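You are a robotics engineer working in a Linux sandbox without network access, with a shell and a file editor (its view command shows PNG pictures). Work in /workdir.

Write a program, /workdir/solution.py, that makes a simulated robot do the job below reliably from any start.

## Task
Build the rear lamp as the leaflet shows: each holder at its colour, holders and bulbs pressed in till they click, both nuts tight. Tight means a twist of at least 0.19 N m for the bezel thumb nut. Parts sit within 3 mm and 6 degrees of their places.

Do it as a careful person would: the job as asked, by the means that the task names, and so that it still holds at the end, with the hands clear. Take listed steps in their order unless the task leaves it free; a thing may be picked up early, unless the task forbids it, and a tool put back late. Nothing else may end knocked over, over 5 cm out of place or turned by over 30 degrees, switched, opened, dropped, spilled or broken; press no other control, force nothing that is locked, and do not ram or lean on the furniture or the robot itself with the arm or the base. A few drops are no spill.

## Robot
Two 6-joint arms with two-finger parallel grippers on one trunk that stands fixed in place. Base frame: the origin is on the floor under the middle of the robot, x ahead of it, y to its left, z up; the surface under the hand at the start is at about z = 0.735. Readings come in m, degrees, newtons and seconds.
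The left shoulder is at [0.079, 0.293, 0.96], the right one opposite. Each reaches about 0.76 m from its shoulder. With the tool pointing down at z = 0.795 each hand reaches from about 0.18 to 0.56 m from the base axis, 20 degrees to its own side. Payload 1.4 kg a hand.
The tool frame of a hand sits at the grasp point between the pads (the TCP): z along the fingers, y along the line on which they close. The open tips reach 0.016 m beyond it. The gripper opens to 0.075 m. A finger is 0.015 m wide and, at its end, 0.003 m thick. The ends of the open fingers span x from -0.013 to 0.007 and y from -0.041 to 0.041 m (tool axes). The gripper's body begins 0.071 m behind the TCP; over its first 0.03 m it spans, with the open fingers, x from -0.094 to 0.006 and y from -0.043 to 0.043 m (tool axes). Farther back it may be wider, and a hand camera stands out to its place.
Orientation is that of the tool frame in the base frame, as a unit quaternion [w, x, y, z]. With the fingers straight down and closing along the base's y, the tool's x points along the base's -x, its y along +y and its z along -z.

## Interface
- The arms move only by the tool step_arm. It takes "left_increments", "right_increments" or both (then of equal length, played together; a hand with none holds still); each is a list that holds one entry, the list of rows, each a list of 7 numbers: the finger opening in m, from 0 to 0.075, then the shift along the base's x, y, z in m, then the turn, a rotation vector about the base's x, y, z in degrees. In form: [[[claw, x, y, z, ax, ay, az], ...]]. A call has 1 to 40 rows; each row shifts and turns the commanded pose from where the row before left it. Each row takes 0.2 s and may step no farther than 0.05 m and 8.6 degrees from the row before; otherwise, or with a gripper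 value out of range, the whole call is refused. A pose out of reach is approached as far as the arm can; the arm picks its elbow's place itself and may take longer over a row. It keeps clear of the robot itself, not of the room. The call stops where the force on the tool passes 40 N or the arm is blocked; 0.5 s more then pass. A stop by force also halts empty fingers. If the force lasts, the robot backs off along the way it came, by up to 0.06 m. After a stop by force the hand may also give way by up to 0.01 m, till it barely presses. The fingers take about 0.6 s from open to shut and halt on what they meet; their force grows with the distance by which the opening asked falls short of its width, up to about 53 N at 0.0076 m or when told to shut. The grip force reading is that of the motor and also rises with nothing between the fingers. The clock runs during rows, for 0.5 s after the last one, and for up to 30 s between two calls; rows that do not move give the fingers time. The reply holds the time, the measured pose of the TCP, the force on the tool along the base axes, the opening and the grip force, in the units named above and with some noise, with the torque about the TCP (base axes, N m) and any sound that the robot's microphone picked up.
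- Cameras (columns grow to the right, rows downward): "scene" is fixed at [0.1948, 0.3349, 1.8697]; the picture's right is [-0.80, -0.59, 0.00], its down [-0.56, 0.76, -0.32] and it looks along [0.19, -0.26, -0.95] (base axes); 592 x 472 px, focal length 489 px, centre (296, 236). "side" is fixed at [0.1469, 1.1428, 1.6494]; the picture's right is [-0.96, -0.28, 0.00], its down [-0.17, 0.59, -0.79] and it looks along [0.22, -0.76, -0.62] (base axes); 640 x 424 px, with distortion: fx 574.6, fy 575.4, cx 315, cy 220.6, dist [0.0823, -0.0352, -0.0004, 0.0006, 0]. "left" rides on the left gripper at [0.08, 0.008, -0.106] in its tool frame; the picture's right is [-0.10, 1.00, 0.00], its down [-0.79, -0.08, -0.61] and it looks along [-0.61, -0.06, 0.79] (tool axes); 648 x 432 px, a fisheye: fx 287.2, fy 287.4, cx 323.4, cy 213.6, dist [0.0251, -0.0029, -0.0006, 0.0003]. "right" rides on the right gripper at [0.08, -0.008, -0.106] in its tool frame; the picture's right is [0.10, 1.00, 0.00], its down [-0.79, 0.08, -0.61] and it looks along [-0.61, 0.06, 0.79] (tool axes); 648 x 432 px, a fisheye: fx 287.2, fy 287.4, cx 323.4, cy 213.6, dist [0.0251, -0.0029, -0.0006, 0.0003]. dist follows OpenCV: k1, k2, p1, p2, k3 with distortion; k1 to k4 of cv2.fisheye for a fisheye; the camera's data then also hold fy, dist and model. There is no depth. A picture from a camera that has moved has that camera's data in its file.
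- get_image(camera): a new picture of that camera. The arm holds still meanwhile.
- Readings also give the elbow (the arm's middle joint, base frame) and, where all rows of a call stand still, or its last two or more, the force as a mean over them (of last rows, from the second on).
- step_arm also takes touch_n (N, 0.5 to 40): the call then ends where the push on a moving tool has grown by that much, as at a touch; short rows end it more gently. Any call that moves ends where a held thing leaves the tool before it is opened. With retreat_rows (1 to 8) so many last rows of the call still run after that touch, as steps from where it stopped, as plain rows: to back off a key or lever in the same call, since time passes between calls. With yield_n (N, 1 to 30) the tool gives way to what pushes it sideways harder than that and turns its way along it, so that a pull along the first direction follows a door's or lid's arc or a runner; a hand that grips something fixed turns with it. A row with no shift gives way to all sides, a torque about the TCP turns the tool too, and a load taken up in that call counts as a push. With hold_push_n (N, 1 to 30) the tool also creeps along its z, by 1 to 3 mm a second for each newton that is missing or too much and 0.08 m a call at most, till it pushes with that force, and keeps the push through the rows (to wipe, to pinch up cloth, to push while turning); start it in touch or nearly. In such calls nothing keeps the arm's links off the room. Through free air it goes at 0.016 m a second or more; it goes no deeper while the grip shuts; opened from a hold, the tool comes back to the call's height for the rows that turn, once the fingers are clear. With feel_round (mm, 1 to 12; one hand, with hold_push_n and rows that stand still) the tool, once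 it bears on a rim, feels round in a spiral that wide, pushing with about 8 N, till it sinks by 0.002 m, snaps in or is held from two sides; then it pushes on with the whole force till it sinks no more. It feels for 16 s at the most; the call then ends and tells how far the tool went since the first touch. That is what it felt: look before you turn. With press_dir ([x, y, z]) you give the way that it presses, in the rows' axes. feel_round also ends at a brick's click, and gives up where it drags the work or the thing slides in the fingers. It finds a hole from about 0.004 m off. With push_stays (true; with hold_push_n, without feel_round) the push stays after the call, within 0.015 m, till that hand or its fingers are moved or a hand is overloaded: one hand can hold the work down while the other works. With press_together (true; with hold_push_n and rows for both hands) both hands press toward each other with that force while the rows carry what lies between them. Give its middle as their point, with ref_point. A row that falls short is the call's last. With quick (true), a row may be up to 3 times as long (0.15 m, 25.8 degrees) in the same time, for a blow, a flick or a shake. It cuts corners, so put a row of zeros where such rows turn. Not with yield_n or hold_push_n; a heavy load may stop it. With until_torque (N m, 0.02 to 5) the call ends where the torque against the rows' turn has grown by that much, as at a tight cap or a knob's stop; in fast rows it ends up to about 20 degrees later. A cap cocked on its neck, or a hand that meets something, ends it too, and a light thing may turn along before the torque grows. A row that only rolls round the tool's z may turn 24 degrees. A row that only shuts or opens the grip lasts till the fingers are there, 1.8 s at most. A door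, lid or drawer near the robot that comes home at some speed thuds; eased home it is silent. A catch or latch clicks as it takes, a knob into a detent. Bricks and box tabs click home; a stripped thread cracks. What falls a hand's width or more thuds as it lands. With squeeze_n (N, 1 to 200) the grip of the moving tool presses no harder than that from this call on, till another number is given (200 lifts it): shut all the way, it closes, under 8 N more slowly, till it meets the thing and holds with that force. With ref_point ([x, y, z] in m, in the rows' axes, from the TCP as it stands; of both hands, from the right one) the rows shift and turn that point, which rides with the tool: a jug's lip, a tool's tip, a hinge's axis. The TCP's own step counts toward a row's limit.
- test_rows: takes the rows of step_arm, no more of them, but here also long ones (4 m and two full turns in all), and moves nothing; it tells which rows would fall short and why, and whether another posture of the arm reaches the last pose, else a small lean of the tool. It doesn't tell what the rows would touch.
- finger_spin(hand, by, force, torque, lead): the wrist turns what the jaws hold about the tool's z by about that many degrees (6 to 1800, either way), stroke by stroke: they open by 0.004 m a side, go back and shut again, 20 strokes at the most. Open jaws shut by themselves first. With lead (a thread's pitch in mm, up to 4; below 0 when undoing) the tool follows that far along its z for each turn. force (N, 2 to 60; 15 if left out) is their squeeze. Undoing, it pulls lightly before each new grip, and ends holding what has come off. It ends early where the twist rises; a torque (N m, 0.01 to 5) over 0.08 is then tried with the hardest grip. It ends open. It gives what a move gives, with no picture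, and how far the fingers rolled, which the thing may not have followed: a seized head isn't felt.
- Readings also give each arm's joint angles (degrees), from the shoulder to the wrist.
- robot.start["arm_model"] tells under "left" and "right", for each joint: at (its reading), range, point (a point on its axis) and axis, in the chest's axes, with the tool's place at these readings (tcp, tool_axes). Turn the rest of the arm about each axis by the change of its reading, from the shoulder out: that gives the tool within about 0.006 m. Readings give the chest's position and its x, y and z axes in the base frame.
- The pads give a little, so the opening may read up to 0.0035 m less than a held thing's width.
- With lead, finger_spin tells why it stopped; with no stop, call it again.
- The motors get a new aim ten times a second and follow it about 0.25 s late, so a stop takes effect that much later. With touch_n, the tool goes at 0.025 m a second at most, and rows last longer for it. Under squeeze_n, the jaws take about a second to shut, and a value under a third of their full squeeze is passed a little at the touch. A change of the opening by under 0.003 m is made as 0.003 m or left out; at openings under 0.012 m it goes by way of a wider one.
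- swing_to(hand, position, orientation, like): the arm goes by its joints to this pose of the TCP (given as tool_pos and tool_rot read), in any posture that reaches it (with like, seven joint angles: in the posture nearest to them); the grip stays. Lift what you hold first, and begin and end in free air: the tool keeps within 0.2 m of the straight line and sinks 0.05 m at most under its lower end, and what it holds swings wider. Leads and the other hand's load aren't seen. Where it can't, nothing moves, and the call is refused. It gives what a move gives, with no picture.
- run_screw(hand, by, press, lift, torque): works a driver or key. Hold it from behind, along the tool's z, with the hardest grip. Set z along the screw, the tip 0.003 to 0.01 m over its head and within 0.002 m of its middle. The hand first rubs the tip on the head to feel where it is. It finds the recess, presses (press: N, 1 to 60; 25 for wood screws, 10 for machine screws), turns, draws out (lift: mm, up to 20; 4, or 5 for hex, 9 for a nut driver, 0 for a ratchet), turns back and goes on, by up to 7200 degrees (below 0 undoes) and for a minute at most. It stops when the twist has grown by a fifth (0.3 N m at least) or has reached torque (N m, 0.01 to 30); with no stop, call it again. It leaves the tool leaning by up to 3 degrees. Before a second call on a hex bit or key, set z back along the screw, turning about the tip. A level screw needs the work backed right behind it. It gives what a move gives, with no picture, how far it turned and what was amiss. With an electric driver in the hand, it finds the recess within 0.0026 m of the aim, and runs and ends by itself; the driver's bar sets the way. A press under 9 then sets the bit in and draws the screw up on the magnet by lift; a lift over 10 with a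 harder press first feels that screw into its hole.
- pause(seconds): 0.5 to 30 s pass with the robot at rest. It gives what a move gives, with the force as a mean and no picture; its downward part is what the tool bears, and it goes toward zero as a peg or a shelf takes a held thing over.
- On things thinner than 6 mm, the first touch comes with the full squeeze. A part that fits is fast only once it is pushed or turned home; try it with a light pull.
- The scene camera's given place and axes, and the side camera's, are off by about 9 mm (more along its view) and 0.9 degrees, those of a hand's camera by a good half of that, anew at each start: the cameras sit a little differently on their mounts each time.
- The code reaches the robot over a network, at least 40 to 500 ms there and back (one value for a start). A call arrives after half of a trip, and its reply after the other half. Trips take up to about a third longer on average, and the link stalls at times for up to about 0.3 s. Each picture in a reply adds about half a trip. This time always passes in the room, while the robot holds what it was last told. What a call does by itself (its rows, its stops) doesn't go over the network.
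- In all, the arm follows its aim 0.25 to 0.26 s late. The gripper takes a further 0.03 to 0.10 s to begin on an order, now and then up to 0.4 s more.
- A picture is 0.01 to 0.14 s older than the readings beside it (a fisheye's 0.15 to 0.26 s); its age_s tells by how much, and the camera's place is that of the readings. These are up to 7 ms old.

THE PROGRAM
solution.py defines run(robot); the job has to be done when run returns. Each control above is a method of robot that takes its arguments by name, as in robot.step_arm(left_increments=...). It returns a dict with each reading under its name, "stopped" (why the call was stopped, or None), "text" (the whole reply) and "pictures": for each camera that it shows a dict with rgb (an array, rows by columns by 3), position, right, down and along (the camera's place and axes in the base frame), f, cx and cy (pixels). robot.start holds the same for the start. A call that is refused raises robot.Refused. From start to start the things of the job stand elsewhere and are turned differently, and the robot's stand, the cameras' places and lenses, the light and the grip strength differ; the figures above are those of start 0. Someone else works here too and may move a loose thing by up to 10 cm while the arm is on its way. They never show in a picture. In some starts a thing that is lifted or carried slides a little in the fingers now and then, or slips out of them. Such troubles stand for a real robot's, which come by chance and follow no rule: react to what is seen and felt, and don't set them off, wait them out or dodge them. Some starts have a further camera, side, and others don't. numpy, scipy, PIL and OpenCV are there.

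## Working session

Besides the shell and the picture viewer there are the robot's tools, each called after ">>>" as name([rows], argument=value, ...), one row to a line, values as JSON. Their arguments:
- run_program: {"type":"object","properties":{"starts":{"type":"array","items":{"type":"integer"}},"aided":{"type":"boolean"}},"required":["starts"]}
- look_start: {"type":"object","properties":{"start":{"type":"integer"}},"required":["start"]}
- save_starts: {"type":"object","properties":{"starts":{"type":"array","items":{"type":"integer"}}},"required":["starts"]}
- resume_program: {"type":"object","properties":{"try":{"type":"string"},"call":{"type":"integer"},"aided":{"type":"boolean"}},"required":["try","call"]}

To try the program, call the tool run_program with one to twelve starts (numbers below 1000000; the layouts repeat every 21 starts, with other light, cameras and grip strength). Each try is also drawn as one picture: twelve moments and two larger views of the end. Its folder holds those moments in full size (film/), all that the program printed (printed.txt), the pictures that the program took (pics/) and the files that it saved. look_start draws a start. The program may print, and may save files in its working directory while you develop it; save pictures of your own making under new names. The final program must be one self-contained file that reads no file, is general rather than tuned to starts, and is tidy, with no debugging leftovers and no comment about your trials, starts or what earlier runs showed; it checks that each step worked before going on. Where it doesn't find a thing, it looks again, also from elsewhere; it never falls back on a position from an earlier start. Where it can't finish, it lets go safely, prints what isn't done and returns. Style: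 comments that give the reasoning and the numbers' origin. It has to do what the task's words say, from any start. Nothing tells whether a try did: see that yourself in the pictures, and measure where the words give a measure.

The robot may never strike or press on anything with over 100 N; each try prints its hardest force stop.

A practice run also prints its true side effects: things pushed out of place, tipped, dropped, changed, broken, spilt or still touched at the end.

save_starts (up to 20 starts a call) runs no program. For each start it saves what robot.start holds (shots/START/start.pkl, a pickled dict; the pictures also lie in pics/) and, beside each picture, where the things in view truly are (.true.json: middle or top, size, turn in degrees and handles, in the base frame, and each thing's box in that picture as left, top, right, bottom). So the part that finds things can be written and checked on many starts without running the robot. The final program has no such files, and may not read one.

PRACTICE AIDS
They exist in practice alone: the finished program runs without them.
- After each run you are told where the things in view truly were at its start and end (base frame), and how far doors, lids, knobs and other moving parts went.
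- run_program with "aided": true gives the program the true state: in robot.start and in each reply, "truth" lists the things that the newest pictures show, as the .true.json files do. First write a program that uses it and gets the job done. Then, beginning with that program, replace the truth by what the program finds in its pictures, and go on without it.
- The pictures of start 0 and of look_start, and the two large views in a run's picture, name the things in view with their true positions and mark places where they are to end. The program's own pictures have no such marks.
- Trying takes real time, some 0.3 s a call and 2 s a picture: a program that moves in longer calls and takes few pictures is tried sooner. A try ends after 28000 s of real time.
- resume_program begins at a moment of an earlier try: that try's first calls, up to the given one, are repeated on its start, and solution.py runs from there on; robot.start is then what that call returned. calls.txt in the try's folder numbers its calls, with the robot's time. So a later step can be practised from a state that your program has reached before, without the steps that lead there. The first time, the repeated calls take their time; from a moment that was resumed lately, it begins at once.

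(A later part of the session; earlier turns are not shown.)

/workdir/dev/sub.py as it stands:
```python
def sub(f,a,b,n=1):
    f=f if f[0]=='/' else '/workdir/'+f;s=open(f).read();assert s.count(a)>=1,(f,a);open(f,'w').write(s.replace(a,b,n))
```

```bash
cd /workdir && sed -n 271,520p src/p9_job.py; cat dev/dbg.py
```

```text
            if not (home or self.press_again(part, place) or self.press_again(part, place)):
                raise Trouble(f"the {part} does not click")
        else:
            goal = self.insert(hand, goal, entry)
            self.push(hand, goal, 3)
            self.ease(hand)
            self.let_go(hand)
            self.check_seat(hand, part, place)
        self.fitted[part] = place
        self.ride()

    def push(self, hand, goal, newtons):
        """Leads the load to where it is with the tool at this pose, and on with this force."""
        load = self.loads[hand]
        stopped = self.rig.push(hand, goal, load.lag, newtons, (goal @ load.held).out(load.body.shape.middle))
        log("   push", ((goal @ load.held).p[2] - TABLE) / MM, newtons, "->", (self.rig.tool(hand) @ load.held).minus(goal @ load.held) / s6, self.rig.force(hand), stopped or "")   #D
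        return stopped

    def ease(self, hand):
        """Takes the force off, or the hand would spring down as it opens."""
        self.push(hand, self.rig.tool(hand), 0)

    def insert(self, hand, goal, entry):
        """Feels for the way in, `entry` above the seat. Returns the goal as it has been felt."""
        rig, load = self.rig, self.loads[hand]
        for offset in SEEK:
            target = goal.shifted(offset)
            self.hover(hand, target, entry + 2.5 * MM)
            load.lag = rig.lag(hand)
            self.push(hand, target.shifted(EZ * (entry - 2 * MM)), 0)
            self.push(hand, target.shifted(EZ * max(entry - 7 * MM, 0)), 9 if load.body.kind.name == "holder" else 2)
            if (rig.tool(hand).p - goal.p)[2] < entry - 3 * MM:
                return goal.shifted((rig.tool(hand).p - goal.p) * [0.5, 0.5, 0] + offset / 2)
            self.push(hand, target.shifted(EZ * (entry + 6 * MM)), 0)
        raise Trouble(f"the {load.body} does not go in")

    def press(self, hand, goal):
        """Presses harder and harder till it clicks; push fits take up to 25 N (task sheet)."""
        heard = self.rig.clicks
        for newtons in (10, 15, 20, 25, 30, 35):
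            if self.push(hand, goal, newtons) or self.rig.clicks > heard:
                break
        self.ease(hand)
        return self.rig.clicks > heard

    def hover(self, hand, goal, height):
        """Each move ends about 0.7 mm off by chance, so it is repeated till it has come out well."""
        for above in (2, 1, 0.5, 0, 0):
            self.rig.line(hand, goal.shifted(EZ * (height + above * MM)), 3 * MM)
            off = self.rig.tool(hand).p - goal.p - EZ * height
            if np.linalg.norm(off[:2]) < 0.7 * MM and off[2] < 2 * MM:
                break
        log("   hover", above, off / MM)   #D

    def press_again(self, part, place):
        """Takes a bulb that stands loosely in its holder by an upright grip, and presses it home."""
        kind, holds = part.kind, grips(EZ * part.kind.grips[0], part.kind.bite, SPINS, [0])
        part.pose = (self.housing.pose @ place).shifted(EZ * 3 * MM)
        options = [(*taking(self.room, arm, part, holds, kind.width), hand) for hand, arm in self.arms.items()]
        cost, opening, hand = min(options, key=lambda option: option[0].min())
        grip = Grip(hand, holds[cost.argmin()], kind.width, opening[cost.argmin()], True)
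        self.reach_for(part, grip)
        self.shut(part, grip, kind.squeeze)
        home = self.press(hand, self.rig.tool(hand).shifted(-EZ * 3 * MM))
        self.let_go(hand)
        return home

    def check_seat(self, hand, part, place):
        view = self.rig.look(hand)
        self.sight(hand, [self.housing.expect_level(1.5 * MM, 0.5 * DEG)], view)
        part.pose = self.housing.pose @ place
        shifts = span(12 * MM, 0.75 * MM)[:, None] * EZ
        part.pose = part.pose.shifted(shifts[support([view], part, shifts, self.room.bodies).argmax()])
        fit([view], [part.expect([0.7 * MM, 0.7 * MM, 3 * MM], [3 * DEG] * 3)], self.room.bodies, (3, 2), view_sd=FIXED)
        off, share = part.pose.minus(self.housing.pose @ place), agreement([view], part, self.room.bodies)[0]
        log("SEAT", part, off / s6, share)   #D
        snap("seat", view, [part], self.room.bodies, part.middle, 70)   #D
        if share < SHOWS or np.linalg.norm(off[:3]) > 2.5 * MM or np.linalg.norm(off[3:5]) > 5 * DEG:
            raise Trouble(f"the {part} does not sit right")

    def screw_on(self, hand, goal, entry):
        """The nut slides down its stud to the thread, which takes four or five turns. They are made
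        in strokes, with the fingers opening only a little, since a lens stands 35 mm from the stud."""
        rig, load, arm = self.rig, self.loads[hand], self.arms[hand]
        goal, kind = self.insert(hand, goal, entry), load.body.kind
        for height in (10, 4):
            self.push(hand, goal.shifted(EZ * height * MM), 2)
        if (rig.tool(hand).p - goal.p)[2] > 8 * MM:
            raise Trouble("the nut does not slide down its stud")
        self.ease(hand)
        dbg.keep(self, "nut on stud")   #D
        stud = np.r_[(rig.tool(hand) @ load.held).p[:2], (goal @ load.held).p[2] + 1.5 * MM]
        stroke = strokes(self.room, arm, kind, stud)
        ahead = stroke[np.argmin([np.linalg.norm(pose.minus(rig.tool(hand))[3:]) for pose in stroke]):]
        for _ in range(30):
            if self.twist(hand, ahead) and self.tighten(hand):
                return
            rig.set_fingers(hand, NUT_OPENING)
            rig.run({hand: [rig.command_for(hand, pose, 0) for pose in stroke[np.argmin([np.linalg.norm(pose.minus(rig.tool(hand))[3:]) for pose in stroke])::-1]]})
            self.hover(hand, stroke[0], 0)
            rig.set_fingers(hand, 0, squeeze_n=kind.squeeze)
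            rig.set_fingers(hand, 0)
            log("   regrip", rig.width(hand) / MM, rig.tool(hand).minus(stroke[0]) / s6)   #D
            if not self.holds(hand):
                raise Trouble("the nut is no longer between the fingers")
            ahead = stroke
        raise Trouble("the nut does not get tight")

    def twist(self, hand, poses):
        """One stroke, bearing down a little. Returns whether the nut has begun to resist."""
        rig = self.rig
        path = [rig.command_for(hand, pose.shifted(-EZ * 2 * MM), 0) for pose in poses]
        stopped = rig.play({hand: path + path[-1:]}, until_torque=0.12)
        rig.look(hand)   #D
        log("   twist", dbg.nuts(), rig.tool(hand).minus(poses[-1]) / s6, rig.reply[hand + "_ft_torque"], rig.force(hand), rig.reply["t"])   #D
        return stopped or rig.twist(hand) > 0.15

    def tighten(self, hand):
        """Turns on slowly with the hardest grip till the twist is well over what the task asks."""
        rig = self.rig
        rig.set_fingers(hand, 0, squeeze_n=200)
        start, lag, twists = rig.tool(hand), rig.lag(hand) * [1, 1, 1, 1, 1, 0], []
        for angle in np.arange(2, 26, 2) * DEG:
            rig.run({hand: [rig.command_for(hand, start.nudged(np.r_[-EZ * MM, -EZ * angle]), lag)] * 3})
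            twists.append(rig.twist(hand))
            rig.look(hand)   #D
            log("   tighten", angle / DEG, twists[-1], rig.lag(hand)[5] / DEG, [n[1] for n in dbg.nuts()])   #D
            if np.mean(twists[-2:]) > 0.38:
                break
        self.ease(hand)
        return np.mean(twists[-2:]) > 0.38

    # ---- the bezel -------------------------------------------------------------------------

    def find_bezel(self):
        bezel = self.bezel
        for half, turning in ((0.01, 3 * DEG), (0.13, 40 * DEG)):
            old, views = bezel.pose, []
            for x, y in grid(span(0.1, 0.1), span(half, 0.12)):
                self.look_round(views, old.out([x, y, 0]), 2)
            self.register(views)
            found = [search_flat(views, BEZEL, z, old.p[0] + np.array([-half, half]), old.p[1] + np.array([-half, half]), old.yaw + span(turning, 0.7 * DEG))
                     for z in {old.p[2], TABLE}]
            for body in found:
                fit(views, [body], self.room.others(bezel))
            share, body = max(((agreement(views, body, self.room.others(bezel))[0], body) for body in found), key=lambda f: f[0])
            log("bezel", share, body.pose.p * 1000, body.pose.yaw / DEG)   #D
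            if share > 0.38:
                bezel.pose = body.pose
                return
        raise Missing("the bezel is not to be found")

    def fit_bezel(self, attempt):
        """On the lamp the lenses fill its holes, so it has to be held across its width. An arm can
        do that only near by: from the rest it is first fetched by its middle web."""
        bezel, seat = self.bezel, flat(0, 0, POST_TOP * MM)
        for _ in range(2):
            self.find_bezel()
            places = self.housing.pose @ seat @ Pose(np.zeros((2, 3)), turn(2, [0, np.pi]))
            cost, grip, place = plan_carry(self.room, self.arms.values(), bezel, ACROSS_BEZEL, 66 * MM, places)
            log("across", cost)   #D
            if cost < 8:
                self.pick_up(bezel, grip, 200)
                return self.lay_bezel(grip.hand, self.housing.pose.inv() @ place)
            cost, grip, place = plan_carry(self.room, self.arms.values(), bezel, BY_WEB, 18 * MM, *bezel_spots(self.room, self.arms.values(), bezel))
            log("web", cost, place and place.p, place and place.yaw / DEG)   #D
            if grip is None:
                break
            self.pick_up(bezel, grip, 200)
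            self.set_down(grip.hand, place)
            bezel.pose = flat(*bezel.pose.p[:2], TABLE, bezel.pose.yaw)
            dbg.keep(self, "bezel staged")   #D
        raise Trouble("the bezel cannot be gripped")

    def lay_bezel(self, hand, place):
        """The studs have 0.75 mm of play in their holes, too little to hit every time. So the bezel
        rests lightly on them and is stirred in widening circles till both its ends have sunk."""
        rig, load, entry = self.rig, self.loads[hand], (STUD_TOP - POST_TOP) * MM
        goal = self.line_up(hand, place, (entry + 16 * MM, entry + 7 * MM))
        self.hover(hand, goal, entry + 3 * MM)
        load.lag = rig.lag(hand)
        self.push(hand, goal.shifted(EZ * (entry - 2 * MM)), 0)
        if not any(self.stir(hand, goal, entry - 9 * MM, radius * MM) < entry - 4.5 * MM for radius in (0, 2, 3, 4, 5)):
            self.push(hand, goal.shifted(EZ * (entry + 10 * MM)), 0)
            raise Trouble("the bezel does not go over the studs")
        felt = goal.nudged(rig.tool(hand).minus(goal) * [1, 1, 0, 0, 0, 1])
        for height in (10, 2, -3):
            self.stir(hand, felt, height * MM, 1.5 * MM)
        self.ease(hand)
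        self.let_go(hand)
        self.check_seat(hand, self.bezel, place)
        self.fitted[self.bezel] = place
        self.ride()

    def stir(self, hand, goal, height, radius):
        """Two circles at this height over the goal, in which the bezel also swings its ends by about
        as much. Returns how high its higher end is then."""
        rig, load = self.rig, self.loads[hand]
        steps = [np.r_[radius * np.cos(a), radius * np.sin(a), height, 0, 0, 5 * radius * np.sin(2.5 * a)]
                 for a in np.arange(24 if radius else 1) * np.pi / 6] + [np.r_[0, 0, height, 0, 0, 0]] * 2
        rig.run({hand: [rig.command_for(hand, goal.nudged(step), load.lag) for step in steps]})
        holes = np.outer(STUDS, EX) * MM
        log("   stir", height / MM, radius / MM, ((rig.tool(hand) @ load.held).out(holes) - (goal @ load.held).out(holes)) / MM @ EZ)   #D
        return ((rig.tool(hand) @ load.held).out(holes) - (goal @ load.held).out(holes))[:, 2].max()

    # ---- all of it -------------------------------------------------------------------------

    def persist(self, step, *arguments):
        for attempt in range(6):
            try:
                return step(*arguments, attempt)
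            except Missing:
                raise
            except Trouble as trouble:
                log("TROUBLE", trouble)   #D
                last = trouble
                self.recover()
        raise last

    def work(self):
        if not self.room.bodies:   #D
            self.survey()   #D
            dbg.keep(self, "surveyed")   #D
        if self.housing.pose.p[0] > 0.33:
            self.bring_housing()
        for sort, x in STEPS[len(self.done):]:
            dbg.keep(self, f"{len(self.done)} {sort} {x} t={self.rig.reply['t']}")   #D
            self.persist(*([self.fit_bezel] if sort[0] == "bezel" else [self.fit_part, sort, x]))
            self.done.append((sort, x))


def run(robot):
    job = Job(robot)
    job = dbg.resume(job, robot)   #D
    if dbg.experiment(job, globals()): return   #D
    try:
        job.work()
    except Trouble as trouble:
        print("Not done:", trouble)
import numpy as np,cv2,pickle,time,os
np.set_printoptions(precision=2,suppress=True,linewidth=220)
OUT=None;CLOCK=[None];N=[0]
s6=np.r_[[1e-3]*3,[np.pi/180]*3]
def log(*a):
    global OUT
    if OUT is None: OUT=open('out.txt' if '/runs/' in os.getcwd() else '/dev/null','w')
    print(f'[{N[0]}]',*[f'{x:.2f}' if isinstance(x,(float,np.floating)) else x for x in a],file=OUT,flush=True)
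def heard(r,control):
    N[0]+=1
    L=[l for l in r.get('text','').split('\n') if l and not l.startswith(('left_','right_','t:','chest','left joints','right joints','stops so'))]
    if L and control!='get_image': log('   >>',control,' / '.join(L)[:600])
def snap(name,view,bodies,others=(),at=None,half=90):
    if '/runs/' not in os.getcwd(): return
    im=(255*(view.rgb/255)**0.7).astype(np.uint8);o=np.zeros(2);k=1.5
    if at is not None:
        k=2.5;o=np.round(view.project(at)-half).astype(int);im=cv2.warpAffine(im,np.float32([[1,0,-o[0]],[0,1,-o[1]]]),(2*half,2*half))
    im=cv2.resize(im,None,fx=k,fy=k,interpolation=cv2.INTER_CUBIC)
    for b in bodies:
        l,t,n=b.visible_edges(view,[*bodies,*others])
        for u in (view.project(b.pose.out(l))-o+0.5)*k-0.5: cv2.circle(im,(int(u[0]*8),int(u[1]*8)),7,(255,0,255),-1,cv2.LINE_AA,3)
    os.makedirs('dbg',exist_ok=True);cv2.imwrite(f'dbg/{N[0]:04d}_{name}.jpg',im[...,::-1])
def keep(job,tag):
    """checkpoint for resume_program"""
    if '/runs/' not in os.getcwd(): return
    g=job.rig;r,rep=g.robot,g.reply;g.robot=None;g.reply=None
    import sys;mod=type(job).__module__
    os.makedirs('ck',exist_ok=True)
    def plain(x,seen={}):
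        return x
    try: open(f'ck/{N[0]}.pkl','wb').write(dumps(job))
    finally: g.robot,g.reply=r,rep
    log('checkpoint',tag)
import io
def dumps(job,G=None):
    G=G or type(job).__init__.__globals__;names={id(v):k for k,v in G.items() if type(v).__name__=='Shape' or isinstance(v,type)}
    names.update({id(v):'KINDS:'+k for k,v in G['KINDS'].items()})
    class P(pickle.Pickler):
        def persistent_id(self,o):
            if id(o) in names and (not isinstance(o,type) or o.__module__==G['Pose'].__module__): return names[id(o)]
    f=io.BytesIO();P(f,2).dump(job);return f.getvalue()
def loads(path,G):
    class U(pickle.Unpickler):
        def persistent_load(self,n): return G['KINDS'][n[6:]] if n.startswith('KINDS:') else G[n]
    return U(open(path,'rb')).load()
def resume(job,robot):
    """if /workdir/tmp/resume names a checkpoint, and this is a resumed try, go on from it"""
    if robot.start['t']>1 and os.path.exists('/workdir/tmp/resume'):
        p=open('/workdir/tmp/resume').read().strip();job=loads(p,type(job).__init__.__globals__);job.rig.robot=robot;job.rig.reply=robot.start;N[0]=int(os.path.basename(p)[:-4])
    return job
def experiment(job,G):
    if job.rig.robot.start['t']>1 and os.path.exists('/workdir/tmp/exp.py'):
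        G['job']=job;exec(open('/workdir/tmp/exp.py').read(),G);return True
def stock(views,bodies,wanted,xs,ys,hints,G):
    if '/runs/' not in os.getcwd(): return
    os.makedirs('stock',exist_ok=True);C=[v.cache for v in views]
    for v in views: v.cache={}
    open(f'stock/{N[0]}.pkl','wb').write(dumps((views,wanted,bodies,xs,ys,hints),G))
    for v,c in zip(views,C): v.cache=c
TRUTH=[None]
_heard=heard
def heard(r,control):
    _heard(r,control)
    if r.get('truth'): TRUTH[0]=r['truth']
def truth(body,tool):
    T=TRUTH[0]
    if not T: return ''
    T=T['things'] if isinstance(T,dict) else T
    m=body.pose.out(body.kind.middle) if hasattr(body,'kind') else body.middle
    t=min(T,key=lambda t:np.linalg.norm(np.array(t['centre'])-m));d=np.array(t['centre'])-m
    if np.linalg.norm(d)>0.035: return ''
    return f"TRUE d {np.round(d*1000,1)} tilt {t.get('tilt')} mine {np.degrees(np.arccos(min(1,body.pose.axis[2]))):.1f}"
def nuts():
    T=TRUTH[0]
    if not T: return ''
    T=T['things'] if isinstance(T,dict) else T
    return [(x['centre'],x['yaw'],x['tilt']) for x in T if 'nut' in x['name'] or 'housing' in x['name']]
```

View /workdir/start0/pics/000_scene.png

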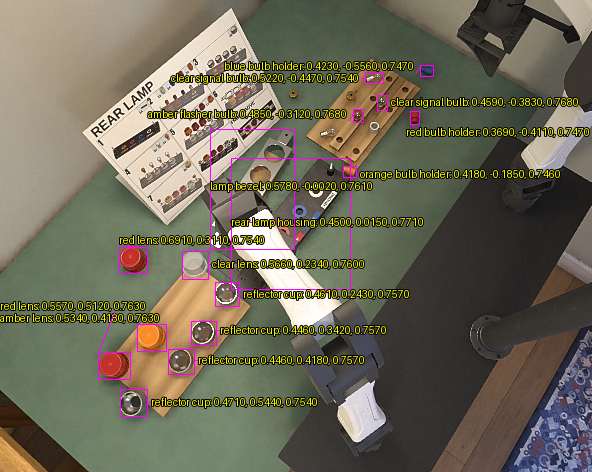

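```bash
cd /workdir && ls runs tmp dev shots | head -150; cat dev/e2.py dev/x4.py; cat tmp/x4.out | tail -30; df -h . | tail -1
```

```text
dev:
S.py
S2.py
__pycache__
ba0.py
ba1.py
ba2.py
build.py
cam.py
cat.py
collect.py
dbg.py
dims.py
dims2.py
e1.py
e2.py
e3.py
e4.py
edge.py
f0.py
f1.py
k0.py
k1.py
kin.py
lab.py
mos.py
old_sift_calib.txt
plan_survey.py
prep.py
rob0.py
sub.py
t1.py
t10.py
t2.py
t3.py
t4.py
t5.py
t6.py
t7.py
t8.py
t9.py
u0.py
u1.py
u10.py
u2.py
u3.py
u4.py
u5.py
u6.py
u7.py
u8.py
u9.py
v1.py
v2.py
v3.py
v4.py
vw.py
w1.py
x1.py
x10.py
x2.py
x3.py
x4.py
x5.py
x6.py
x7.py
x8.py
x9.py

runs:
004_start0
005_start0
005_start13
006_start13
007_start0
008_start0
009_start0
010_start106
010_start107
010_start108
010_start109
010_start110
010_start111
010_start112
010_start113
010_start114
010_start115
010_start116
011_start117
011_start118
011_start119
011_start120
011_start121
011_start122
011_start123
011_start124
011_start125
011_start126
012_start111
013_start0
014_start0
015_start0
016_start0
017_start0
018_start0
019_start0
020_start0
021_start0
022_start0
023_start1
024_start0
025_start0
026_start0
027_start1
028_start1

shots:
0
1
10
11
12
13
14
15
16
17
18
19
2
20
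21
22
23
24
25
26
27
28
29
3
30
31
32
33
34
35
36
37
38
from sub import sub
def cut(f,a,b,new):
    f='/workdir/src/'+f;s=open(f).read();i=s.index(a);j=s.index(b,i) if b else len(s);open(f,'w').write(s[:i]+new+s[j:])
if __name__=='__main__':
  cut('p5b_parts.py','def refine(','def rack_places(','''def refine(views, part, others, resting=False):
    """Fits a part to the views, which stay as they were, and rates the result. One that rests
    squarely on something keeps its height and tilt, and is the likelier for it."""
    tools = [view.tool for view in views]
    part.expect(*(([3 * MM, 3 * MM, 0.2 * MM], [0.2 * DEG, 0.2 * DEG, 8 * DEG]) if resting else ([3 * MM] * 3, [6 * DEG] * 3)))
    fit(views, [part], others, (3, 2), view_sd=VIEW_SD / 2)
    merit = rating(views, part, others) + usualness(part.pose.axis) + 0.06 * resting
    for view, tool in zip(views, tools):
        view.put(tool)
    return merit - 0.04 * max(abs(unrest(part.kind, part.pose, others)) / MM - 1.2, 0)


def at_rest(kind, pose, bodies):
    """The pose set square on what is under it, standing or lying, if it is near such a rest."""
    tilt = min((0, kind.lies, np.pi), key=lambda tilt: abs(np.arccos(np.clip(pose.axis[2], -1, 1)) - tilt))
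    R, pivot = turn(2, np.arctan2(*pose.axis[1::-1])) @ turn(1, tilt), EZ * kind.grips[0]
    heights = span(6 * MM, 0.4 * MM)[:, None] * EZ
    poses = Pose(pose.out(pivot) - R @ pivot + heights, np.tile(R, (len(heights), 1, 1)))
    wobble = np.abs(unrest(kind, poses, bodies))
    return poses[wobble.argmin()] if wobble.min() < 1 * MM and angle_between(R[:, 2], pose.axis) < 25 * DEG else None


def candidates(views, sort, pose, others):
    """The part fitted freely from this pose and, where it can, set square: (merit, part) for each."""
    free = Part(sort, pose)
    found = [(refine(views, free, others), free)]
    square = at_rest(free.kind, pose, others) or at_rest(free.kind, free.pose, others)
    if square:
        part = Part(sort, square)
        found.append((refine(views, part, others, True), part))
    for merit, part in found: part.merit = merit   #D
    return found


''')
  sub('src/p5b_parts.py','''                    part = Part(sort, pose)
                    rated.append((refine(near, part, others), part))
                    part.merit = rated[-1][0]   #D
''','''                    rated += candidates(near, sort, pose, others)
''')
  sub('src/p7_plan.py','balls += [(x, y, -78, 17)','balls += [(x, y, -78, 20)')
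  sub('src/p7_plan.py','''    for play in (11 * MM, 7 * MM, 4 * MM):
        options.append(room.strain(arm, poses, min(width + play, WIDE)))''','''    for play, price in ((11 * MM, 0), (7 * MM, 0.7), (4 * MM, 2.5)):
        options.append(room.strain(arm, poses, min(width + play, WIDE)) + price)''')
  sub('src/p7_plan.py','np.where(gap > -1.5 * MM,','np.where(gap > -1 * MM,')
  sub('src/p7_plan.py','destinations(arm, part.kind, grip.final,','destinations(room, arm, part, grip.final,')
  cut('p7_plan.py','def destinations(',None,'''def destinations(room, arm, part, final, seat, spot, leaning, lay_price, leeway):
    """Where a hold with this lean can bring a part: purpose, its price, the poses, their own prices."""
    kind = part.kind
    if final and abs(leaning) < MOST_LEAN[kind.name] + leeway:
        yield "home", abs(leaning), spun(seat), 0
    elif final and kind.name == "bulb" and abs(leaning) < 66 * DEG:
        yield "loose", 1.5 + (leaning < 0), spun(seat), 0       # leaning backward, the globe hides the holder
    # The hand can lean by some 40 degrees either way before it meets the table, which is hardly enough
    # to stand up a lying part. Let go a little askew, the part rights itself: it would topple at 25.
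    for askew in np.array([0, 6, 12]) * DEG if kind.name != "bulb" and abs(leaning) < 66 * DEG else ():
        R = turn(2, SPINS) @ turn(1, np.sign(leaning) * askew)
        yield "stand", 2.5 + 20 * leeway + (askew / (9 * DEG)) ** 2, set_on(kind, spot, R), 0
    if abs(leaning) > 25 * DEG:
        places = set_on(kind, spot, turn(2, SPINS) @ turn(1, np.sign(leaning) * kind.lies))
        toward = np.arctan2(places.axis[:, 1], places.axis[:, 0]) + np.pi
        after = places.out(EZ[None] * kind.grips[0])[:, 0], lean(toward, 40 * DEG)       # the hold that will stand it up
        after = Pose(after[0] - after[1][..., 2] * (TIP - kind.bite), after[1])
        yield "lay", lay_price + 20 * leeway, places, np.minimum(room.strain(arm, after, kind.width + LET_GO, [part]), 6) - 0.8


def set_on(kind, spot, R):
    """The poses with these axes at which a part touches the table with its middle over the spot."""
    return Pose(spot - R @ kind.middle - EZ * ((kind.skin - kind.middle) @ R[0, 2]).min(), R)


''')
  cut('p9_job.py','    def follow(','class Job(','''    def fitted(self, view, guess, start):
        tool, body = view.tool, self.body
        body.pose = tool @ guess
        body.expect([1 * MM, 0.4 * MM, 1 * MM], [1 * DEG, 1.5 * DEG, 1 * DEG], tool.R).pose = tool @ start
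        fit([view], [body], view_sd=FIXED, reaches=(3, 2))
        view.put(tool)
        return agreement([view], body)[0], tool.inv() @ body.pose

    def follow(self, view):
        """Finds the body between the fingers. The pads hold it on their middle plane, in which it
        may slide and turn. One camera hardly sees a slide along its line of sight, so there it is
        taken to have gone the way its weight pulls; and only a much better fit is believed."""
        body, tool, centre = self.body, view.tool, self.held.out(self.grip.hold.out([0, 0, TIP / 2]))
        share, held = self.fitted(view, self.taken, self.held)
        slides, tries = np.arange(-3, 13, 0.75)[:, None] * MM * unit(-tool.R[2] * [1, 0, 1]), []
        for pitch in span(24 * DEG, 4 * DEG):
            turned = Pose(centre, turn(1, pitch)) @ Pose(-centre) @ self.held
            body.pose = tool @ turned
            score = support([view], body, slides @ tool.R.T) - 0.003 * (np.linalg.norm(slides, axis=1) / MM + abs(pitch) / DEG)
            tries.append((score.max(), turned.shifted(slides[score.argmax()])))
        start = max(tries, key=lambda t: t[0])[1]
        if np.linalg.norm(start.p - held.p) > 1.5 * MM:
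            better, slid = self.fitted(view, start, start)
            log("SLID?", share, better, slid.minus(self.held) / s6)   #D
            if better > max(share + 0.15, 0.5):
                log("SLID")   #D
                share, held, self.taken = better, slid, start
        self.held, body.pose = held, tool @ held
        log("in hand", share, self.held.minus(self.taken) / s6, dbg.truth(body, tool))   #D
        return share


''')
  cut('p9_job.py','        self.lower(hand, goal(), (12, 5, 0))','    def shut(','''        self.hover(hand, goal(), 11 * MM)
        self.lower(hand, goal(), (4, 0))
        if (self.rig.tool(hand).p - goal().p)[2] > 2 * MM:
            self.lower(hand, goal(), (0,))
        if (self.rig.tool(hand).p - goal().p)[2] > 3 * MM:
            raise Trouble("the hand has met something on its way down")

''')
  sub('src/p9_job.py','''        load.taken = load.held = load.taken.shifted(EY * (load.taken.out(grip.hold.p) - grip.hold.inv().out(grip.hold.p))[1] * -1)
''','''        load.taken = load.held = load.taken.shifted(-EY * load.taken.out(grip.hold.p)[1])       # the pads centre it
''')
  sub('src/p9_job.py','''        shown = self.holds(hand) and self.loads[hand].follow(view) > SHOWS
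''','''        shown = self.holds(hand) and self.loads[hand].follow(view) > 0.2
''')
  cut('p9_job.py','    def assemble(','    def insert(','''    def assemble(self, hand, place, x, loosely):
        part = self.loads[hand].body
        kind, entry = part.kind, part.kind.entry - part.kind.seat
        goal = self.line_up(hand, place, (entry + 16 * MM, entry + 7 * MM))
        if kind.name == "nut":
            self.screw_on(hand, goal, entry)
        elif kind.name in ("holder", "bulb"):
            goal = self.insert(hand, goal, entry)
            home = not loosely and self.press(hand, goal)
            if loosely:
                self.push(hand, goal.shifted(EZ * 3 * MM), 2)
                self.ease(hand)
            self.let_go(hand)
            if not (home or self.press_again(part, place) or self.press_again(part, place)):
                raise Trouble(f"the {part} does not click")
        else:
            goal = self.insert(hand, goal, entry)
            self.push(hand, goal, 3)
            self.ease(hand)
            self.let_go(hand)
            self.check_seat(hand, part, place)
        self.fitted[part] = place
        self.ride()

''')
  cut('p9_job.py','    def insert(','    def hover(','''    def push(self, hand, goal, newtons):
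        """Leads the load to where it is with the tool at this pose, and on with this force."""
        load = self.loads[hand]
        stopped = self.rig.push(hand, goal, load.lag, newtons, (goal @ load.held).out(load.body.shape.middle))
        log("   push", ((goal @ load.held).p[2] - TABLE) / MM, newtons, "->", (self.rig.tool(hand) @ load.held).minus(goal @ load.held) / s6, self.rig.force(hand), stopped or "")   #D
        return stopped

    def ease(self, hand):
        """Takes the force off, or the hand would spring down as it opens."""
        self.push(hand, self.rig.tool(hand), 0)

    def insert(self, hand, goal, entry):
        """Feels for the way in, `entry` above the seat. Returns the goal as it has been felt."""
        rig, load = self.rig, self.loads[hand]
        for offset in SEEK:
            target = goal.shifted(offset)
            self.hover(hand, target, entry + 2.5 * MM)
            load.lag = rig.lag(hand)
            self.push(hand, target.shifted(EZ * (entry - 2 * MM)), 0)
            self.push(hand, target.shifted(EZ * max(entry - 7 * MM, 0)), 9 if load.body.kind.name == "holder" else 2)
            if (rig.tool(hand).p - goal.p)[2] < entry - 3 * MM:
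                return goal.shifted((rig.tool(hand).p - goal.p) * [0.5, 0.5, 0] + offset / 2)
            self.push(hand, target.shifted(EZ * (entry + 6 * MM)), 0)
        raise Trouble(f"the {load.body} does not go in")

    def press(self, hand, goal):
        """Presses harder and harder till it clicks; push fits take up to 25 N (task sheet)."""
        heard = self.rig.clicks
        for newtons in (10, 15, 20, 25, 30, 35):
            if self.push(hand, goal, newtons) or self.rig.clicks > heard:
                break
        self.ease(hand)
        return self.rig.clicks > heard

''')
  cut('p9_job.py','''        load = self.shut(part, grip, kind.squeeze)
        self.insert(''','    def check_seat(','''        load = self.shut(part, grip, kind.squeeze)
        home = self.press(hand, self.rig.tool(hand).shifted(-EZ * 3 * MM))
        self.let_go(hand)
        return home

''')
  sub('src/p9_job.py','''        load = self.shut(part, grip, kind.squeeze)
        home''','''        self.shut(part, grip, kind.squeeze)
        home''')
  sub('src/p9_job.py','''            raise Trouble(f"the {part} does not sit right")
        self.fitted[part] = place
''','''            raise Trouble(f"the {part} does not sit right")

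    def screw_on(self, hand, goal, entry):
        self.hover(hand, goal, entry + 2.5 * MM)
        self.loads[hand].lag = self.rig.lag(hand)
        dbg.keep(self, "nut over stud")   #D
        raise Missing("stop")

    # ---- the bezel -------------------------------------------------------------------------

    def find_bezel(self):
        bezel = self.bezel
        for half, turning in ((0.01, 3 * DEG), (0.13, 40 * DEG)):
            old, views = bezel.pose, []
            for x, y in grid(span(0.1, 0.1), span(half, 0.12)):
                self.look_round(views, old.out([x, y, 0]), 2)
            self.register(views)
            found = [search_flat(views, BEZEL, z, old.p[0] + np.array([-half, half]), old.p[1] + np.array([-half, half]), old.yaw + span(turning, 0.7 * DEG))
                     for z in {old.p[2], TABLE}]
            for body in found:
                fit(views, [body], self.room.others(bezel))
            share, body = max(((agreement(views, body, self.room.others(bezel))[0], body) for body in found), key=lambda f: f[0])
            log("bezel", share, body.pose.p * 1000, body.pose.yaw / DEG)   #D
            if share > 0.55:
                bezel.pose = body.pose
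                return
        raise Missing("the bezel is not to be found")

    def fit_bezel(self, attempt):
        """On the lamp the lenses fill its holes, so it has to be held across its width. An arm can
        do that only near by: from the rest it is first fetched by its middle web."""
        bezel, seat = self.bezel, flat(0, 0, POST_TOP * MM)
        for _ in range(2):
            self.find_bezel()
            places = self.housing.pose @ seat @ Pose(np.zeros((2, 3)), turn(2, [0, np.pi]))
            cost, grip, place = plan_carry(self.room, self.arms.values(), bezel, ACROSS_BEZEL, 66 * MM, places)
            log("across", cost)   #D
            if cost < 8:
                self.pick_up(bezel, grip, 200)
                return self.lay_bezel(grip.hand, self.housing.pose.inv() @ place)
            cost, grip, place = plan_carry(self.room, self.arms.values(), bezel, BY_WEB, 18 * MM, *bezel_spots(self.room, self.arms.values(), bezel))
            log("web", cost, place and place.p, place and place.yaw / DEG)   #D
            if grip is None:
                break
            self.pick_up(bezel, grip, 200)
            self.set_down(grip.hand, place)
            bezel.pose = flat(*bezel.pose.p[:2], TABLE, bezel.pose.yaw)
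            dbg.keep(self, "bezel staged")   #D
        raise Trouble("the bezel cannot be gripped")

    def lay_bezel(self, hand, place):
        entry, load = (STUD_TOP - POST_TOP) * MM, self.loads[hand]
        goal = self.line_up(hand, place, (entry + 16 * MM, entry + 7 * MM))
        self.hover(hand, goal, entry + 2.5 * MM)
        load.lag = self.rig.lag(hand)
        dbg.keep(self, "bezel over studs")   #D
        raise Missing("stop")
''')
  sub('src/p9_job.py','''            if sort[0] == "bezel":
                return
            self.persist(self.fit_part, sort, x)
''','''            self.persist(*([self.fit_bezel] if sort[0] == "bezel" else [self.fit_part, sort, x]))
''')
  sub('src/p9_job.py','''    def __init__(self, body, grip, taken):
        self.body, self.grip, self.taken, self.held = body, grip, taken, taken
''','''    def __init__(self, body, grip, taken, lag):
        self.body, self.grip, self.taken, self.held = body, grip, taken, taken
        self.lag = lag                   # of the arm's joints, before the load last touched anything
''')
  sub('src/p9_job.py','Load(body, grip, self.rig.tool(hand).inv() @ body.pose)','Load(body, grip, self.rig.tool(hand).inv() @ body.pose, self.rig.lag(hand))')
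  sub('src/p9_job.py','''        loads, lags = [self.shut(housing, grip, 200) for grip in posts], {hand: rig.lag(hand) for hand in HANDS}''','''        loads = [self.shut(housing, grip, 200) for grip in posts]''')
  sub('src/p9_job.py','lags[load.grip.hand])','load.lag)')
  open('/workdir/src/p7_plan.py','a').write('''# Holds on the bezel, a plate of 5 mm: across its width, with the fingertips just over what it lies
# on, and through its two middle holes, which lets the hand lean as far as the reach needs.
ACROSS_BEZEL = grips(EZ * 2.5 * MM, 2 * MM, [0, np.pi], np.array([-7, -3, 3]) * DEG)
BY_WEB = grips(EZ * 2.5 * MM, 5 * MM, [np.pi / 2, -np.pi / 2], np.arange(0, 54, 3) * DEG)


def plan_carry(room, arms, body, holds, width, places, extra=0):
    """The best hand, hold and place for carrying a flat body: cost, grip and place."""
    best = np.inf, None, None
    for arm in arms:
        poses, opening = body.pose @ holds, min(width + 11 * MM, WIDE)
        cost = room.strain(arm, poses.shifted(EZ * 3 * MM), opening, [body])
        for k in np.argsort(cost)[:4]:
            if cost[k] < best[0]:
                lifted = places.shifted(EZ * max(0, -lowest(places[:1] @ holds[k], width)[0]))
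                total = cost[k] + room.strain(arm, (lifted @ holds[k]).shifted(EZ * 3 * MM), opening, [body]) + extra
                if total.min() < best[0]:
                    best = total.min(), Grip(arm.hand, holds[k], width, opening), lifted[total.argmin()]
    return best


def bezel_spots(room, arms, bezel):
    """Bare places on the table where the bezel can be taken across its width, and their prices."""
    x, y, yaw = grid(np.arange(0.39, 0.48, 0.015), span(0.24, 0.03), bezel.pose.yaw + span(45 * DEG, 7.5 * DEG)).T
    places = Pose(np.c_[x, y, np.full(len(x), TABLE)], turn(2, yaw))
    rim = places.out(bezel.skin[bezel.skin[:, 2] > 0]) + EZ * 20 * MM
    free = np.minimum(np.min([body.distance(rim - EZ * 20 * MM).min(1) for body in room.others(bezel)], 0), 25 * MM)
    keep = np.nonzero(free > max(free.max() - 10 * MM, 3 * MM))[0]
    after = np.min([room.strain(arm, (places[keep] @ ACROSS_BEZEL[k]).shifted(EZ * 4 * MM), WIDE, [bezel]) for arm in arms for k in (0, 3)], 0)
    return places[keep], after + (25 * MM - free[keep]) / (10 * MM)


''')
  sub('src/p7_plan.py','''    rim = places.out(bezel.skin[bezel.skin[:, 2] > 0]) + EZ * 20 * MM
    free = np.minimum(np.min([body.distance(rim - EZ * 20 * MM).min(1)''','''    rim = places.out(bezel.skin[bezel.skin[:, 2] > 0])
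    free = np.minimum(np.min([body.distance(rim).min(1)''')
from prep import *
for s in range(106,127):
    d=load(s);V=d['V'];B=d['B'];off=np.r_[(B[0].pose.p-d['T'][0]['centre'])[:2],0];find_parts.log=[]
    V=[v for v in V if v.q[2]>35*DEG and not (v.arm.hand=='right' and V.index(v)>41 and agreement([v],B[2])[0]<0.4)];ends=find_table_ends(V)
    import S;S.ALL=[];c0=S.candidates
    def c(*a):
        r=c0(*a);S.ALL+=[p for m,p in r];return r
    S.candidates=c;F=find_parts(V,STOCK,B,DEPTHS,ends+[0.02,-0.02]);S.candidates=c0
    o=[]
    for so in STOCK:
        tr=[p.merit for p in F if p.sort==so];fa=[(q.merit,q) for q in S.ALL if q.sort==so and not any(q.crowds(f) for f in F)]
        fa=max(fa,key=lambda x:x[0]) if fa else (0,None)
        o.append(f"{so[1][:2]}{so[0][0]} {min(tr+[9]):.2f}/{fa[0]:.2f}"+('H' if fa[1] and B[0].distance(fa[1].middle)<0.025 else ''))
    miss=[t['name'] for t in d['T'][1:] if 'bezel' not in t['name'] and min(np.linalg.norm(p.middle-off-t['centre']) for p in F)>0.012]
    print(s,len(F),' '.join(o),miss,flush=True)
106 18 aml 0.91/0.30H rel 0.92/-0.01H cll 0.92/0.00 grc 0.86/0.00 orh 0.87/0.33H reh 0.92/0.40H blh 0.89/0.41H whh 1.00/0.16 brn 0.72/0.32H amb 0.73/0.34H clb 0.59/0.30 []
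107 18 aml 0.92/0.29H rel 0.90/0.25 cll 0.95/0.00 grc 0.68/0.00 orh 0.84/0.35H reh 0.98/0.37H blh 0.90/0.43H whh 0.98/0.18 brn 0.82/0.29 amb 0.76/0.32H clb 0.55/0.26 []
108 18 aml 0.86/0.00 rel 0.93/0.29H cll 0.89/0.00 grc 0.77/-0.08 orh 0.86/0.30 reh 0.91/0.41H blh 0.95/0.44H whh 0.97/0.19 brn 0.77/0.36 amb 0.69/0.35H clb 0.51/0.24 []
109 18 aml 0.92/0.29H rel 0.97/0.23 cll 0.92/0.00 grc 0.82/0.51 orh 0.97/0.25 reh 0.92/0.42H blh 0.92/0.43H whh 0.99/0.17 brn 0.82/0.29 amb 0.73/0.29 clb 0.60/0.52 []
110 18 aml 0.92/0.30H rel 0.77/0.12 cll 0.84/0.00 grc 0.88/0.00 orh 0.87/0.39H reh 0.83/0.41H blh 0.90/0.47H whh 0.97/0.18 brn 0.84/0.23 amb 0.74/0.37H clb 0.62/0.21 []
111 18 aml 0.93/0.28H rel 0.95/-0.07H cll 0.87/0.00 grc 0.84/0.27H orh 0.81/0.36H reh 0.91/0.38H blh 0.88/0.43H whh 0.98/0.16 brn 0.71/0.30H amb 0.68/0.32H clb 0.54/0.27 []
112 18 aml 0.86/0.00 rel 0.80/0.14 cll 0.82/0.00 grc 0.85/0.45 orh 0.82/0.36H reh 0.79/0.39H blh 0.95/0.42H whh 0.97/0.43 brn 0.84/0.33 amb 0.75/0.32H clb 0.60/0.49 []
113 18 aml 0.81/0.00 rel 0.73/0.29H cll 0.86/0.00 grc 0.84/0.00 orh 0.92/0.28H reh 1.02/0.36H blh 0.91/0.38H whh 0.92/0.17 brn 0.81/0.24 amb 0.76/0.33H clb 0.59/0.42 []
114 18 aml 0.97/0.27H rel 0.88/0.03H cll 0.94/0.00 grc 0.79/0.19 orh 0.98/0.39H reh 0.99/0.39H blh 0.91/0.45H whh 0.95/0.16 brn 0.76/0.28H amb 0.72/0.39H clb 0.55/0.34 []
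115 18 aml 0.96/0.26 rel 0.95/-0.01H cll 0.90/0.00 grc 0.70/0.00 orh 0.81/0.35H reh 0.84/0.41H blh 1.03/0.45H whh 1.00/0.14 brn 0.62/0.31 amb 0.71/0.35H clb 0.52/0.21 []
116 18 aml 0.92/0.28H rel 0.86/0.01H cll 0.81/0.00 grc 0.81/0.00 orh 0.88/0.36H reh 0.87/0.37H blh 0.84/0.47H whh 0.99/0.17 brn 0.89/0.28 amb 0.74/0.35H clb 0.55/0.17 []
117 18 aml 0.94/0.27H rel 0.90/0.02H cll 0.90/0.00 grc 0.82/0.11H orh 0.96/0.39H reh 0.90/0.41H blh 0.84/0.45H whh 1.00/0.18 brn 0.87/0.30 amb 0.72/0.35H clb 0.56/0.31 []
118 18 aml 0.90/0.30 rel 0.84/0.28H cll 0.95/0.00 grc 0.68/0.21 orh 0.89/0.25 reh 0.93/0.24H blh 0.86/0.46H whh 0.99/0.52 brn 0.88/0.30H amb 0.76/0.36H clb 0.48/0.47 ['clear signal bulb']
119 18 aml 0.89/0.30H rel 0.87/0.04H cll 0.81/0.00 grc 0.85/0.00 orh 0.90/0.37H reh 0.96/0.37H blh 0.83/0.39H whh 0.91/0.18 brn 0.61/0.32 amb 0.71/0.33H clb 0.54/0.44H []
120 18 aml 0.93/0.29H rel 0.76/0.05H cll 0.91/0.00 grc 0.73/0.00 orh 0.86/0.42H reh 0.90/0.40H blh 1.05/0.42H whh 1.01/0.19 brn 0.77/0.33H amb 0.57/0.37H clb 0.60/0.45 []
121 18 aml 0.92/0.27H rel 0.87/0.24 cll 0.84/0.00 grc 0.85/0.00 orh 0.82/0.32H reh 0.79/0.48 blh 0.73/0.41H whh 0.95/0.18 brn 0.59/0.22 amb 0.71/0.33H clb 0.49/0.28 []
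122 18 aml 0.94/0.26 rel 0.94/-0.02H cll 0.86/0.00 grc 0.84/0.00 orh 1.00/0.35H reh 0.94/0.42H blh 0.89/0.47H whh 0.99/0.16 brn 0.88/0.23 amb 0.76/0.34H clb 0.57/0.20 []
123 18 aml 0.87/0.26H rel 0.85/0.08 cll 0.94/0.00 grc 0.87/0.04 orh 0.74/0.26 reh 0.89/0.40H blh 0.90/0.44H whh 1.00/0.20 brn 0.83/0.27H amb 0.72/0.36H clb 0.66/0.24 []
124 18 aml 0.92/0.13H rel 0.95/0.29H cll 0.90/0.00 grc 0.83/0.00 orh 0.95/0.37H reh 0.90/0.38H blh 0.92/0.43H whh 1.01/0.17 brn 0.71/0.24 amb 0.80/0.36H clb 0.62/0.27 []
125 17 aml 0.98/0.29H rel 0.91/0.15 cll 0.87/0.00 grc 0.63/0.41 orh 1.00/0.35H reh 0.93/0.39H blh 0.92/0.46H whh 0.99/0.45 brn 0.79/0.32H amb 0.75/0.37H clb 0.55/0.43 []
126 18 aml 0.94/0.30H rel 0.94/0.26H cll 0.74/0.00 grc 0.77/0.00 orh 0.67/0.37H reh 0.87/0.25H blh 0.95/0.38H whh 0.98/0.19 brn 0.89/0.27 amb 0.74/0.29H clb 0.65/0.48 []
/dev/vda        252G  3.1G   79G   4% /
```

```bash
cd /workdir && for r in 024 025 026; do echo == $r; grep -E "twist|tighten|regrip|>>|SEAT" runs/${r}_start0/out.txt | sed -E 's/\[\(\[0.*\)\] //' | cut -c1-190 | tail -75; done | tail -150
```

```text
== 024
[1351]    >> step_arm right hand out of reach, approached as far as the arm can: row 16 (row 16: joint 6 at its end (1 is at the shoulder); short by 0.018 m and 7.0 degrees)
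[1416]    >> finger_spin fingers rolled: 467.0 / strokes: 7 / stopped: it turns too hard, or the strokes slip, at about 0.05 N m
[1451]    >> finger_spin fingers rolled: 1000.0 / strokes: 7
[1453]    >> finger_spin fingers rolled: 360.0 / strokes: 3
[1455]    >> finger_spin fingers rolled: 540.0 / strokes: 4
[1457]    >> finger_spin fingers rolled: 360.0 / strokes: 3
[1459]    >> finger_spin fingers rolled: 55.0 / strokes: 2 / stopped: the twist at the wrist rose to the torque asked for
== 025
== 026
[1447]    tighten 12.00 0.05 -0.94 [-91.0, 35.0, 60.0]
[1449]    tighten 14.00 0.07 -1.06 [-91.0, 35.0, 58.0]
[1451]    tighten 16.00 -0.04 -1.10 [-91.0, 35.0, 56.0]
[1453]    tighten 18.00 0.02 -0.91 [-91.0, 35.0, 54.0]
[1455]    tighten 20.00 0.03 -0.99 [-91.0, 35.0, 52.0]
[1457]    tighten 22.00 0.04 -0.94 [-91.0, 35.0, 50.0]
[1459]    tighten 24.00 0.03 -0.89 [-91.0, 35.0, 48.0]
[1466]    regrip 23.60 [0.57 0.49 1.93 0.09 0.   0.14]
[1468]    twist [0.81 0.7  0.89 0.15 0.27 1.33] [-0.04, 0.06, 0.0] [-0.1 -0.2  3.4] 2526.40
[1475]    regrip 23.60 [ 0.07  0.01  1.04 -0.24 -0.33 -0.02]
[1477]    twist [ 1.39  1.16  0.15 -0.06  0.15  1.23] [0.09, 0.1, 0.07] [-0.5 -1.1  4.9] 2546.60
[1485]    regrip 23.60 [ 0.12 -0.65  0.44  0.04  0.1  -0.11]
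[1487]    twist [ 1.42  0.98 -0.37  0.26  0.32  1.75] [-0.09, -0.03, 0.06] [0.1 1.  0.3] 2568.10
[1495]    regrip 23.60 [ 0.49  0.47  0.52 -0.28 -0.08 -0.01]
[1497]    twist [ 1.32  0.9  -0.26  0.1   0.11  1.07] [0.09, 0.09, 0.04] [-0.3 -1.2  2.4] 2589.20
[1505]    regrip 23.60 [-0.21 -0.54  0.25 -0.14 -0.27 -0.27]
[1507]    twist [ 1.59  1.46 -0.37  0.    0.06  1.32] [0.11, 0.1, 0.05] [-0.8 -1.6  1.7] 2610.40
[1512]    regrip 23.60 [ 0.07  0.18  1.85 -0.29 -0.23  0.55]
[1514]    twist [1.18 1.45 0.97 0.04 0.21 1.33] [0.06, 0.07, 0.04] [-0.2 -1.1  6.3] 2628.30
[1521]    regrip 23.60 [-0.12  0.22  0.77 -0.04 -0.21 -0.02]
[1523]    twist [0.63 0.42 0.09 0.16 0.26 1.33] [0.08, 0.08, 0.04] [ 0.2 -1.6  4.7] 2648.80
[1528]    regrip 23.60 [0.27 0.87 1.62 0.09 0.   0.4 ]
[1530]    twist [0.72 0.11 0.59 0.01 0.3  1.49] [-0.14, -0.09, 0.09] [-0.8  1.6  4.2] 2666.60
[1538]    regrip 23.60 [ 0.21  0.2  -0.05  0.03  0.1   0.15]
[1540]    twist [ 0.51  0.4  -0.67 -0.21  0.19  0.98] [0.1, 0.11, 0.03] [-0.3 -0.6  2.4] 2688.00
[1545]    regrip 23.60 [ 0.17  0.57  1.59 -0.1  -0.11  0.55]
[1547]    twist [0.71 0.71 0.92 0.01 0.05 1.07] [0.1, 0.11, 0.04] [-0.2 -1.3  3.1] 2707.20
[1556]    regrip 23.60 [-0.1   0.5  -0.59 -0.11 -0.11 -0.01]
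[1558]    twist [ 0.2  -0.1  -1.37 -0.69  0.14  2.16] [0.0, -0.01, 0.18] [-0.1 -0.2  1.5] 2730.10
[1561]    tighten 2.00 0.13 -1.80 [-91.0, 35.0, -13.0]
[1563]    tighten 4.00 0.25 -2.85 [-91.0, 35.0, -13.0]
[1565]    tighten 6.00 0.39 -3.37 [-91.0, 35.0, -13.0]
[1567]    tighten 8.00 0.47 -3.85 [-91.0, 35.0, -13.0]
[1571] SEAT brass nut [-0.18 -0.16 -0.06 -1.75  0.52 -0.04] 0.86
[1595]    >> step_arm stopped in row 8 (right hand): the held thing left the tool; the commanded pose is now the measured one
[1721]    >> step_arm right hand out of reach, approached as far as the arm can: row 1 (row 1: the arm would meet the robot's body; short by 0.006 m and 7.0 degrees)
[1902]    twist [ 0.51 -0.96 -0.8  -0.86  0.22  0.6 ] [0.03, 0.01, 0.1] [ 0.6 -1.7  3. ] 3398.60
[1910]    regrip 23.60 [-0.34 -0.46  1.29 -0.02 -0.11 -0.07]
[1912]    twist [ 0.05 -1.08 -0.15 -0.88 -0.02  0.61] [-0.02, 0.1, 0.08] [ 1.7 -1.1  3.4] 3421.50
[1921]    regrip 23.60 [ 0.07 -0.85  0.99 -0.17 -0.15 -0.17]
[1923]    twist [ 0.17 -0.52 -0.21 -0.51  0.55  1.1 ] [0.07, -0.14, 0.01] [-0.5 -1.8  4.7] 3445.00
[1930]    regrip 23.60 [-0.15 -0.44  0.79  0.14 -0.06 -0.17]
[1932]    twist [ 0.36 -0.64 -0.44 -0.83  0.47  1.  ] [0.13, -0.17, 0.03] [-0.2 -0.7  2.8] 3465.70
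[1937]    regrip 23.60 [-0.09 -0.92  1.75  0.35 -0.17  0.19]
[1939]    twist [-0.43 -0.05  0.37 -0.53  0.56  0.59] [0.02, 0.03, 0.02] [ 0.1 -0.7  4.8] 3487.20
[1946]    regrip 23.60 [ 0.16 -1.44  1.47 -0.22 -0.25  0.19]
[1948]    twist [-0.21  0.35  0.5  -0.47  0.65  1.1 ] [0.16, -0.2, 0.06] [ 0.4 -1.6  1.6] 3510.20
[1956]    regrip 23.60 [-0.2   0.3   1.01 -0.29 -0.1  -0.23]
[1958]    twist [ 0.57 -0.78 -0.02 -0.81  0.07  0.96] [0.14, -0.1, 0.04] [-0.1 -1.8  5. ] 3533.40
[1965]    regrip 23.60 [ 0.07 -0.95  1.09 -0.17 -0.15  0.09]
[1967]    twist [-0.27  0.32  0.12 -0.4   0.35  0.59] [0.02, 0.1, 0.02] [ 1.4 -0.4  2.7] 3554.40
[1975]    regrip 23.60 [ 0.47 -0.48  0.95 -0.13 -0.3  -0.06]
[1977]    twist [ 0.59 -0.85 -0.09 -0.59  0.21  0.75] [0.1, -0.15, 0.07] [-0.3 -1.7  3.7] 3576.30
[1986]    regrip 23.60 [ 0.49 -0.52 -0.14 -0.18  0.26  0.07]
[1988]    twist [ 0.99 -1.24 -0.7  -0.75  0.17  0.44] [0.04, 0.05, 0.06] [ 1.1 -1.5  3.7] 3599.90
[1995]    regrip 23.60 [-0.03  0.12  1.08 -0.02 -0.1   0.19]
[1997]    twist [ 0.66 -0.95  0.08 -0.55  0.06  0.7 ] [0.0, 0.05, 0.06] [ 0.7 -0.8  3.9] 3621.60
[2004]    regrip 23.60 [-0.05  0.03  1.57  0.08 -0.16  0.09]
[2006]    twist [ 1.46 -1.24  0.5  -0.9   0.13  0.76] [0.01, -0.1, 0.06] [ 0.  -0.9  3.8] 3642.70
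[2012]    regrip 23.60 [-0.24  0.3   1.95  0.02 -0.26  0.19]
[2014]    twist [ 0.67 -1.15 -1.01 -0.54  0.06  1.11] [0.0, 0.0, 0.06] [-0.3 -0.8  2.2] 3664.90
[2021]    regrip 23.60 [-0.24  0.23  1.09  0.13 -0.06 -0.07]
[2023]    twist [ 0.69 -0.88 -2.33 -0.71  0.02  1.02] [0.04, -0.03, 0.09] [-0.4  0.4  2.4] 3685.20
[2029]    regrip 23.60 [ 0.16  0.1   1.93 -0.04 -0.36  0.2 ]
[2031]    twist [ 0.53 -1.   -2.1  -0.63 -0.28  0.87] [-0.05, 0.04, 0.09] [ 0.5 -1.1  2.9] 3708.30
[2040]    regrip 23.60 [ 0.28 -0.06  0.81 -0.12 -0.05 -0.33]
[2042]    twist [ 0.8  -0.68 -1.81 -0.9   0.13  1.27] [0.08, -0.12, 0.04] [ 0.4 -1.2  0.4] 3730.30
[2047]    regrip 23.60 [ 0.23 -0.13  1.06  0.41 -0.07  0.34]
[2048]    >> step_arm stopped in row 4 (right hand): the torque grew by the amount asked; the commanded pose is now the measured one
[2049]    twist [  0.75  -0.29   0.81  -0.05   0.12 174.54] [-0.04, 0.08, -0.11] [1.  2.6 0.8] 3743.50
[2052]    tighten 2.00 0.12 -1.63 [-91.0, 72.0, -12.0]
[2054]    tighten 4.00 0.29 -3.13 [-91.0, 71.0, -12.0]
[2056]    tighten 6.00 0.39 -4.12 [-91.0, 71.0, -12.0]
[2058]    tighten 8.00 0.46 -4.46 [-91.0, 71.0, -12.0]
[2062] SEAT brass nut [ 0.03  0.13 -0.62  0.85  1.32 -0.05] 0.80
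```

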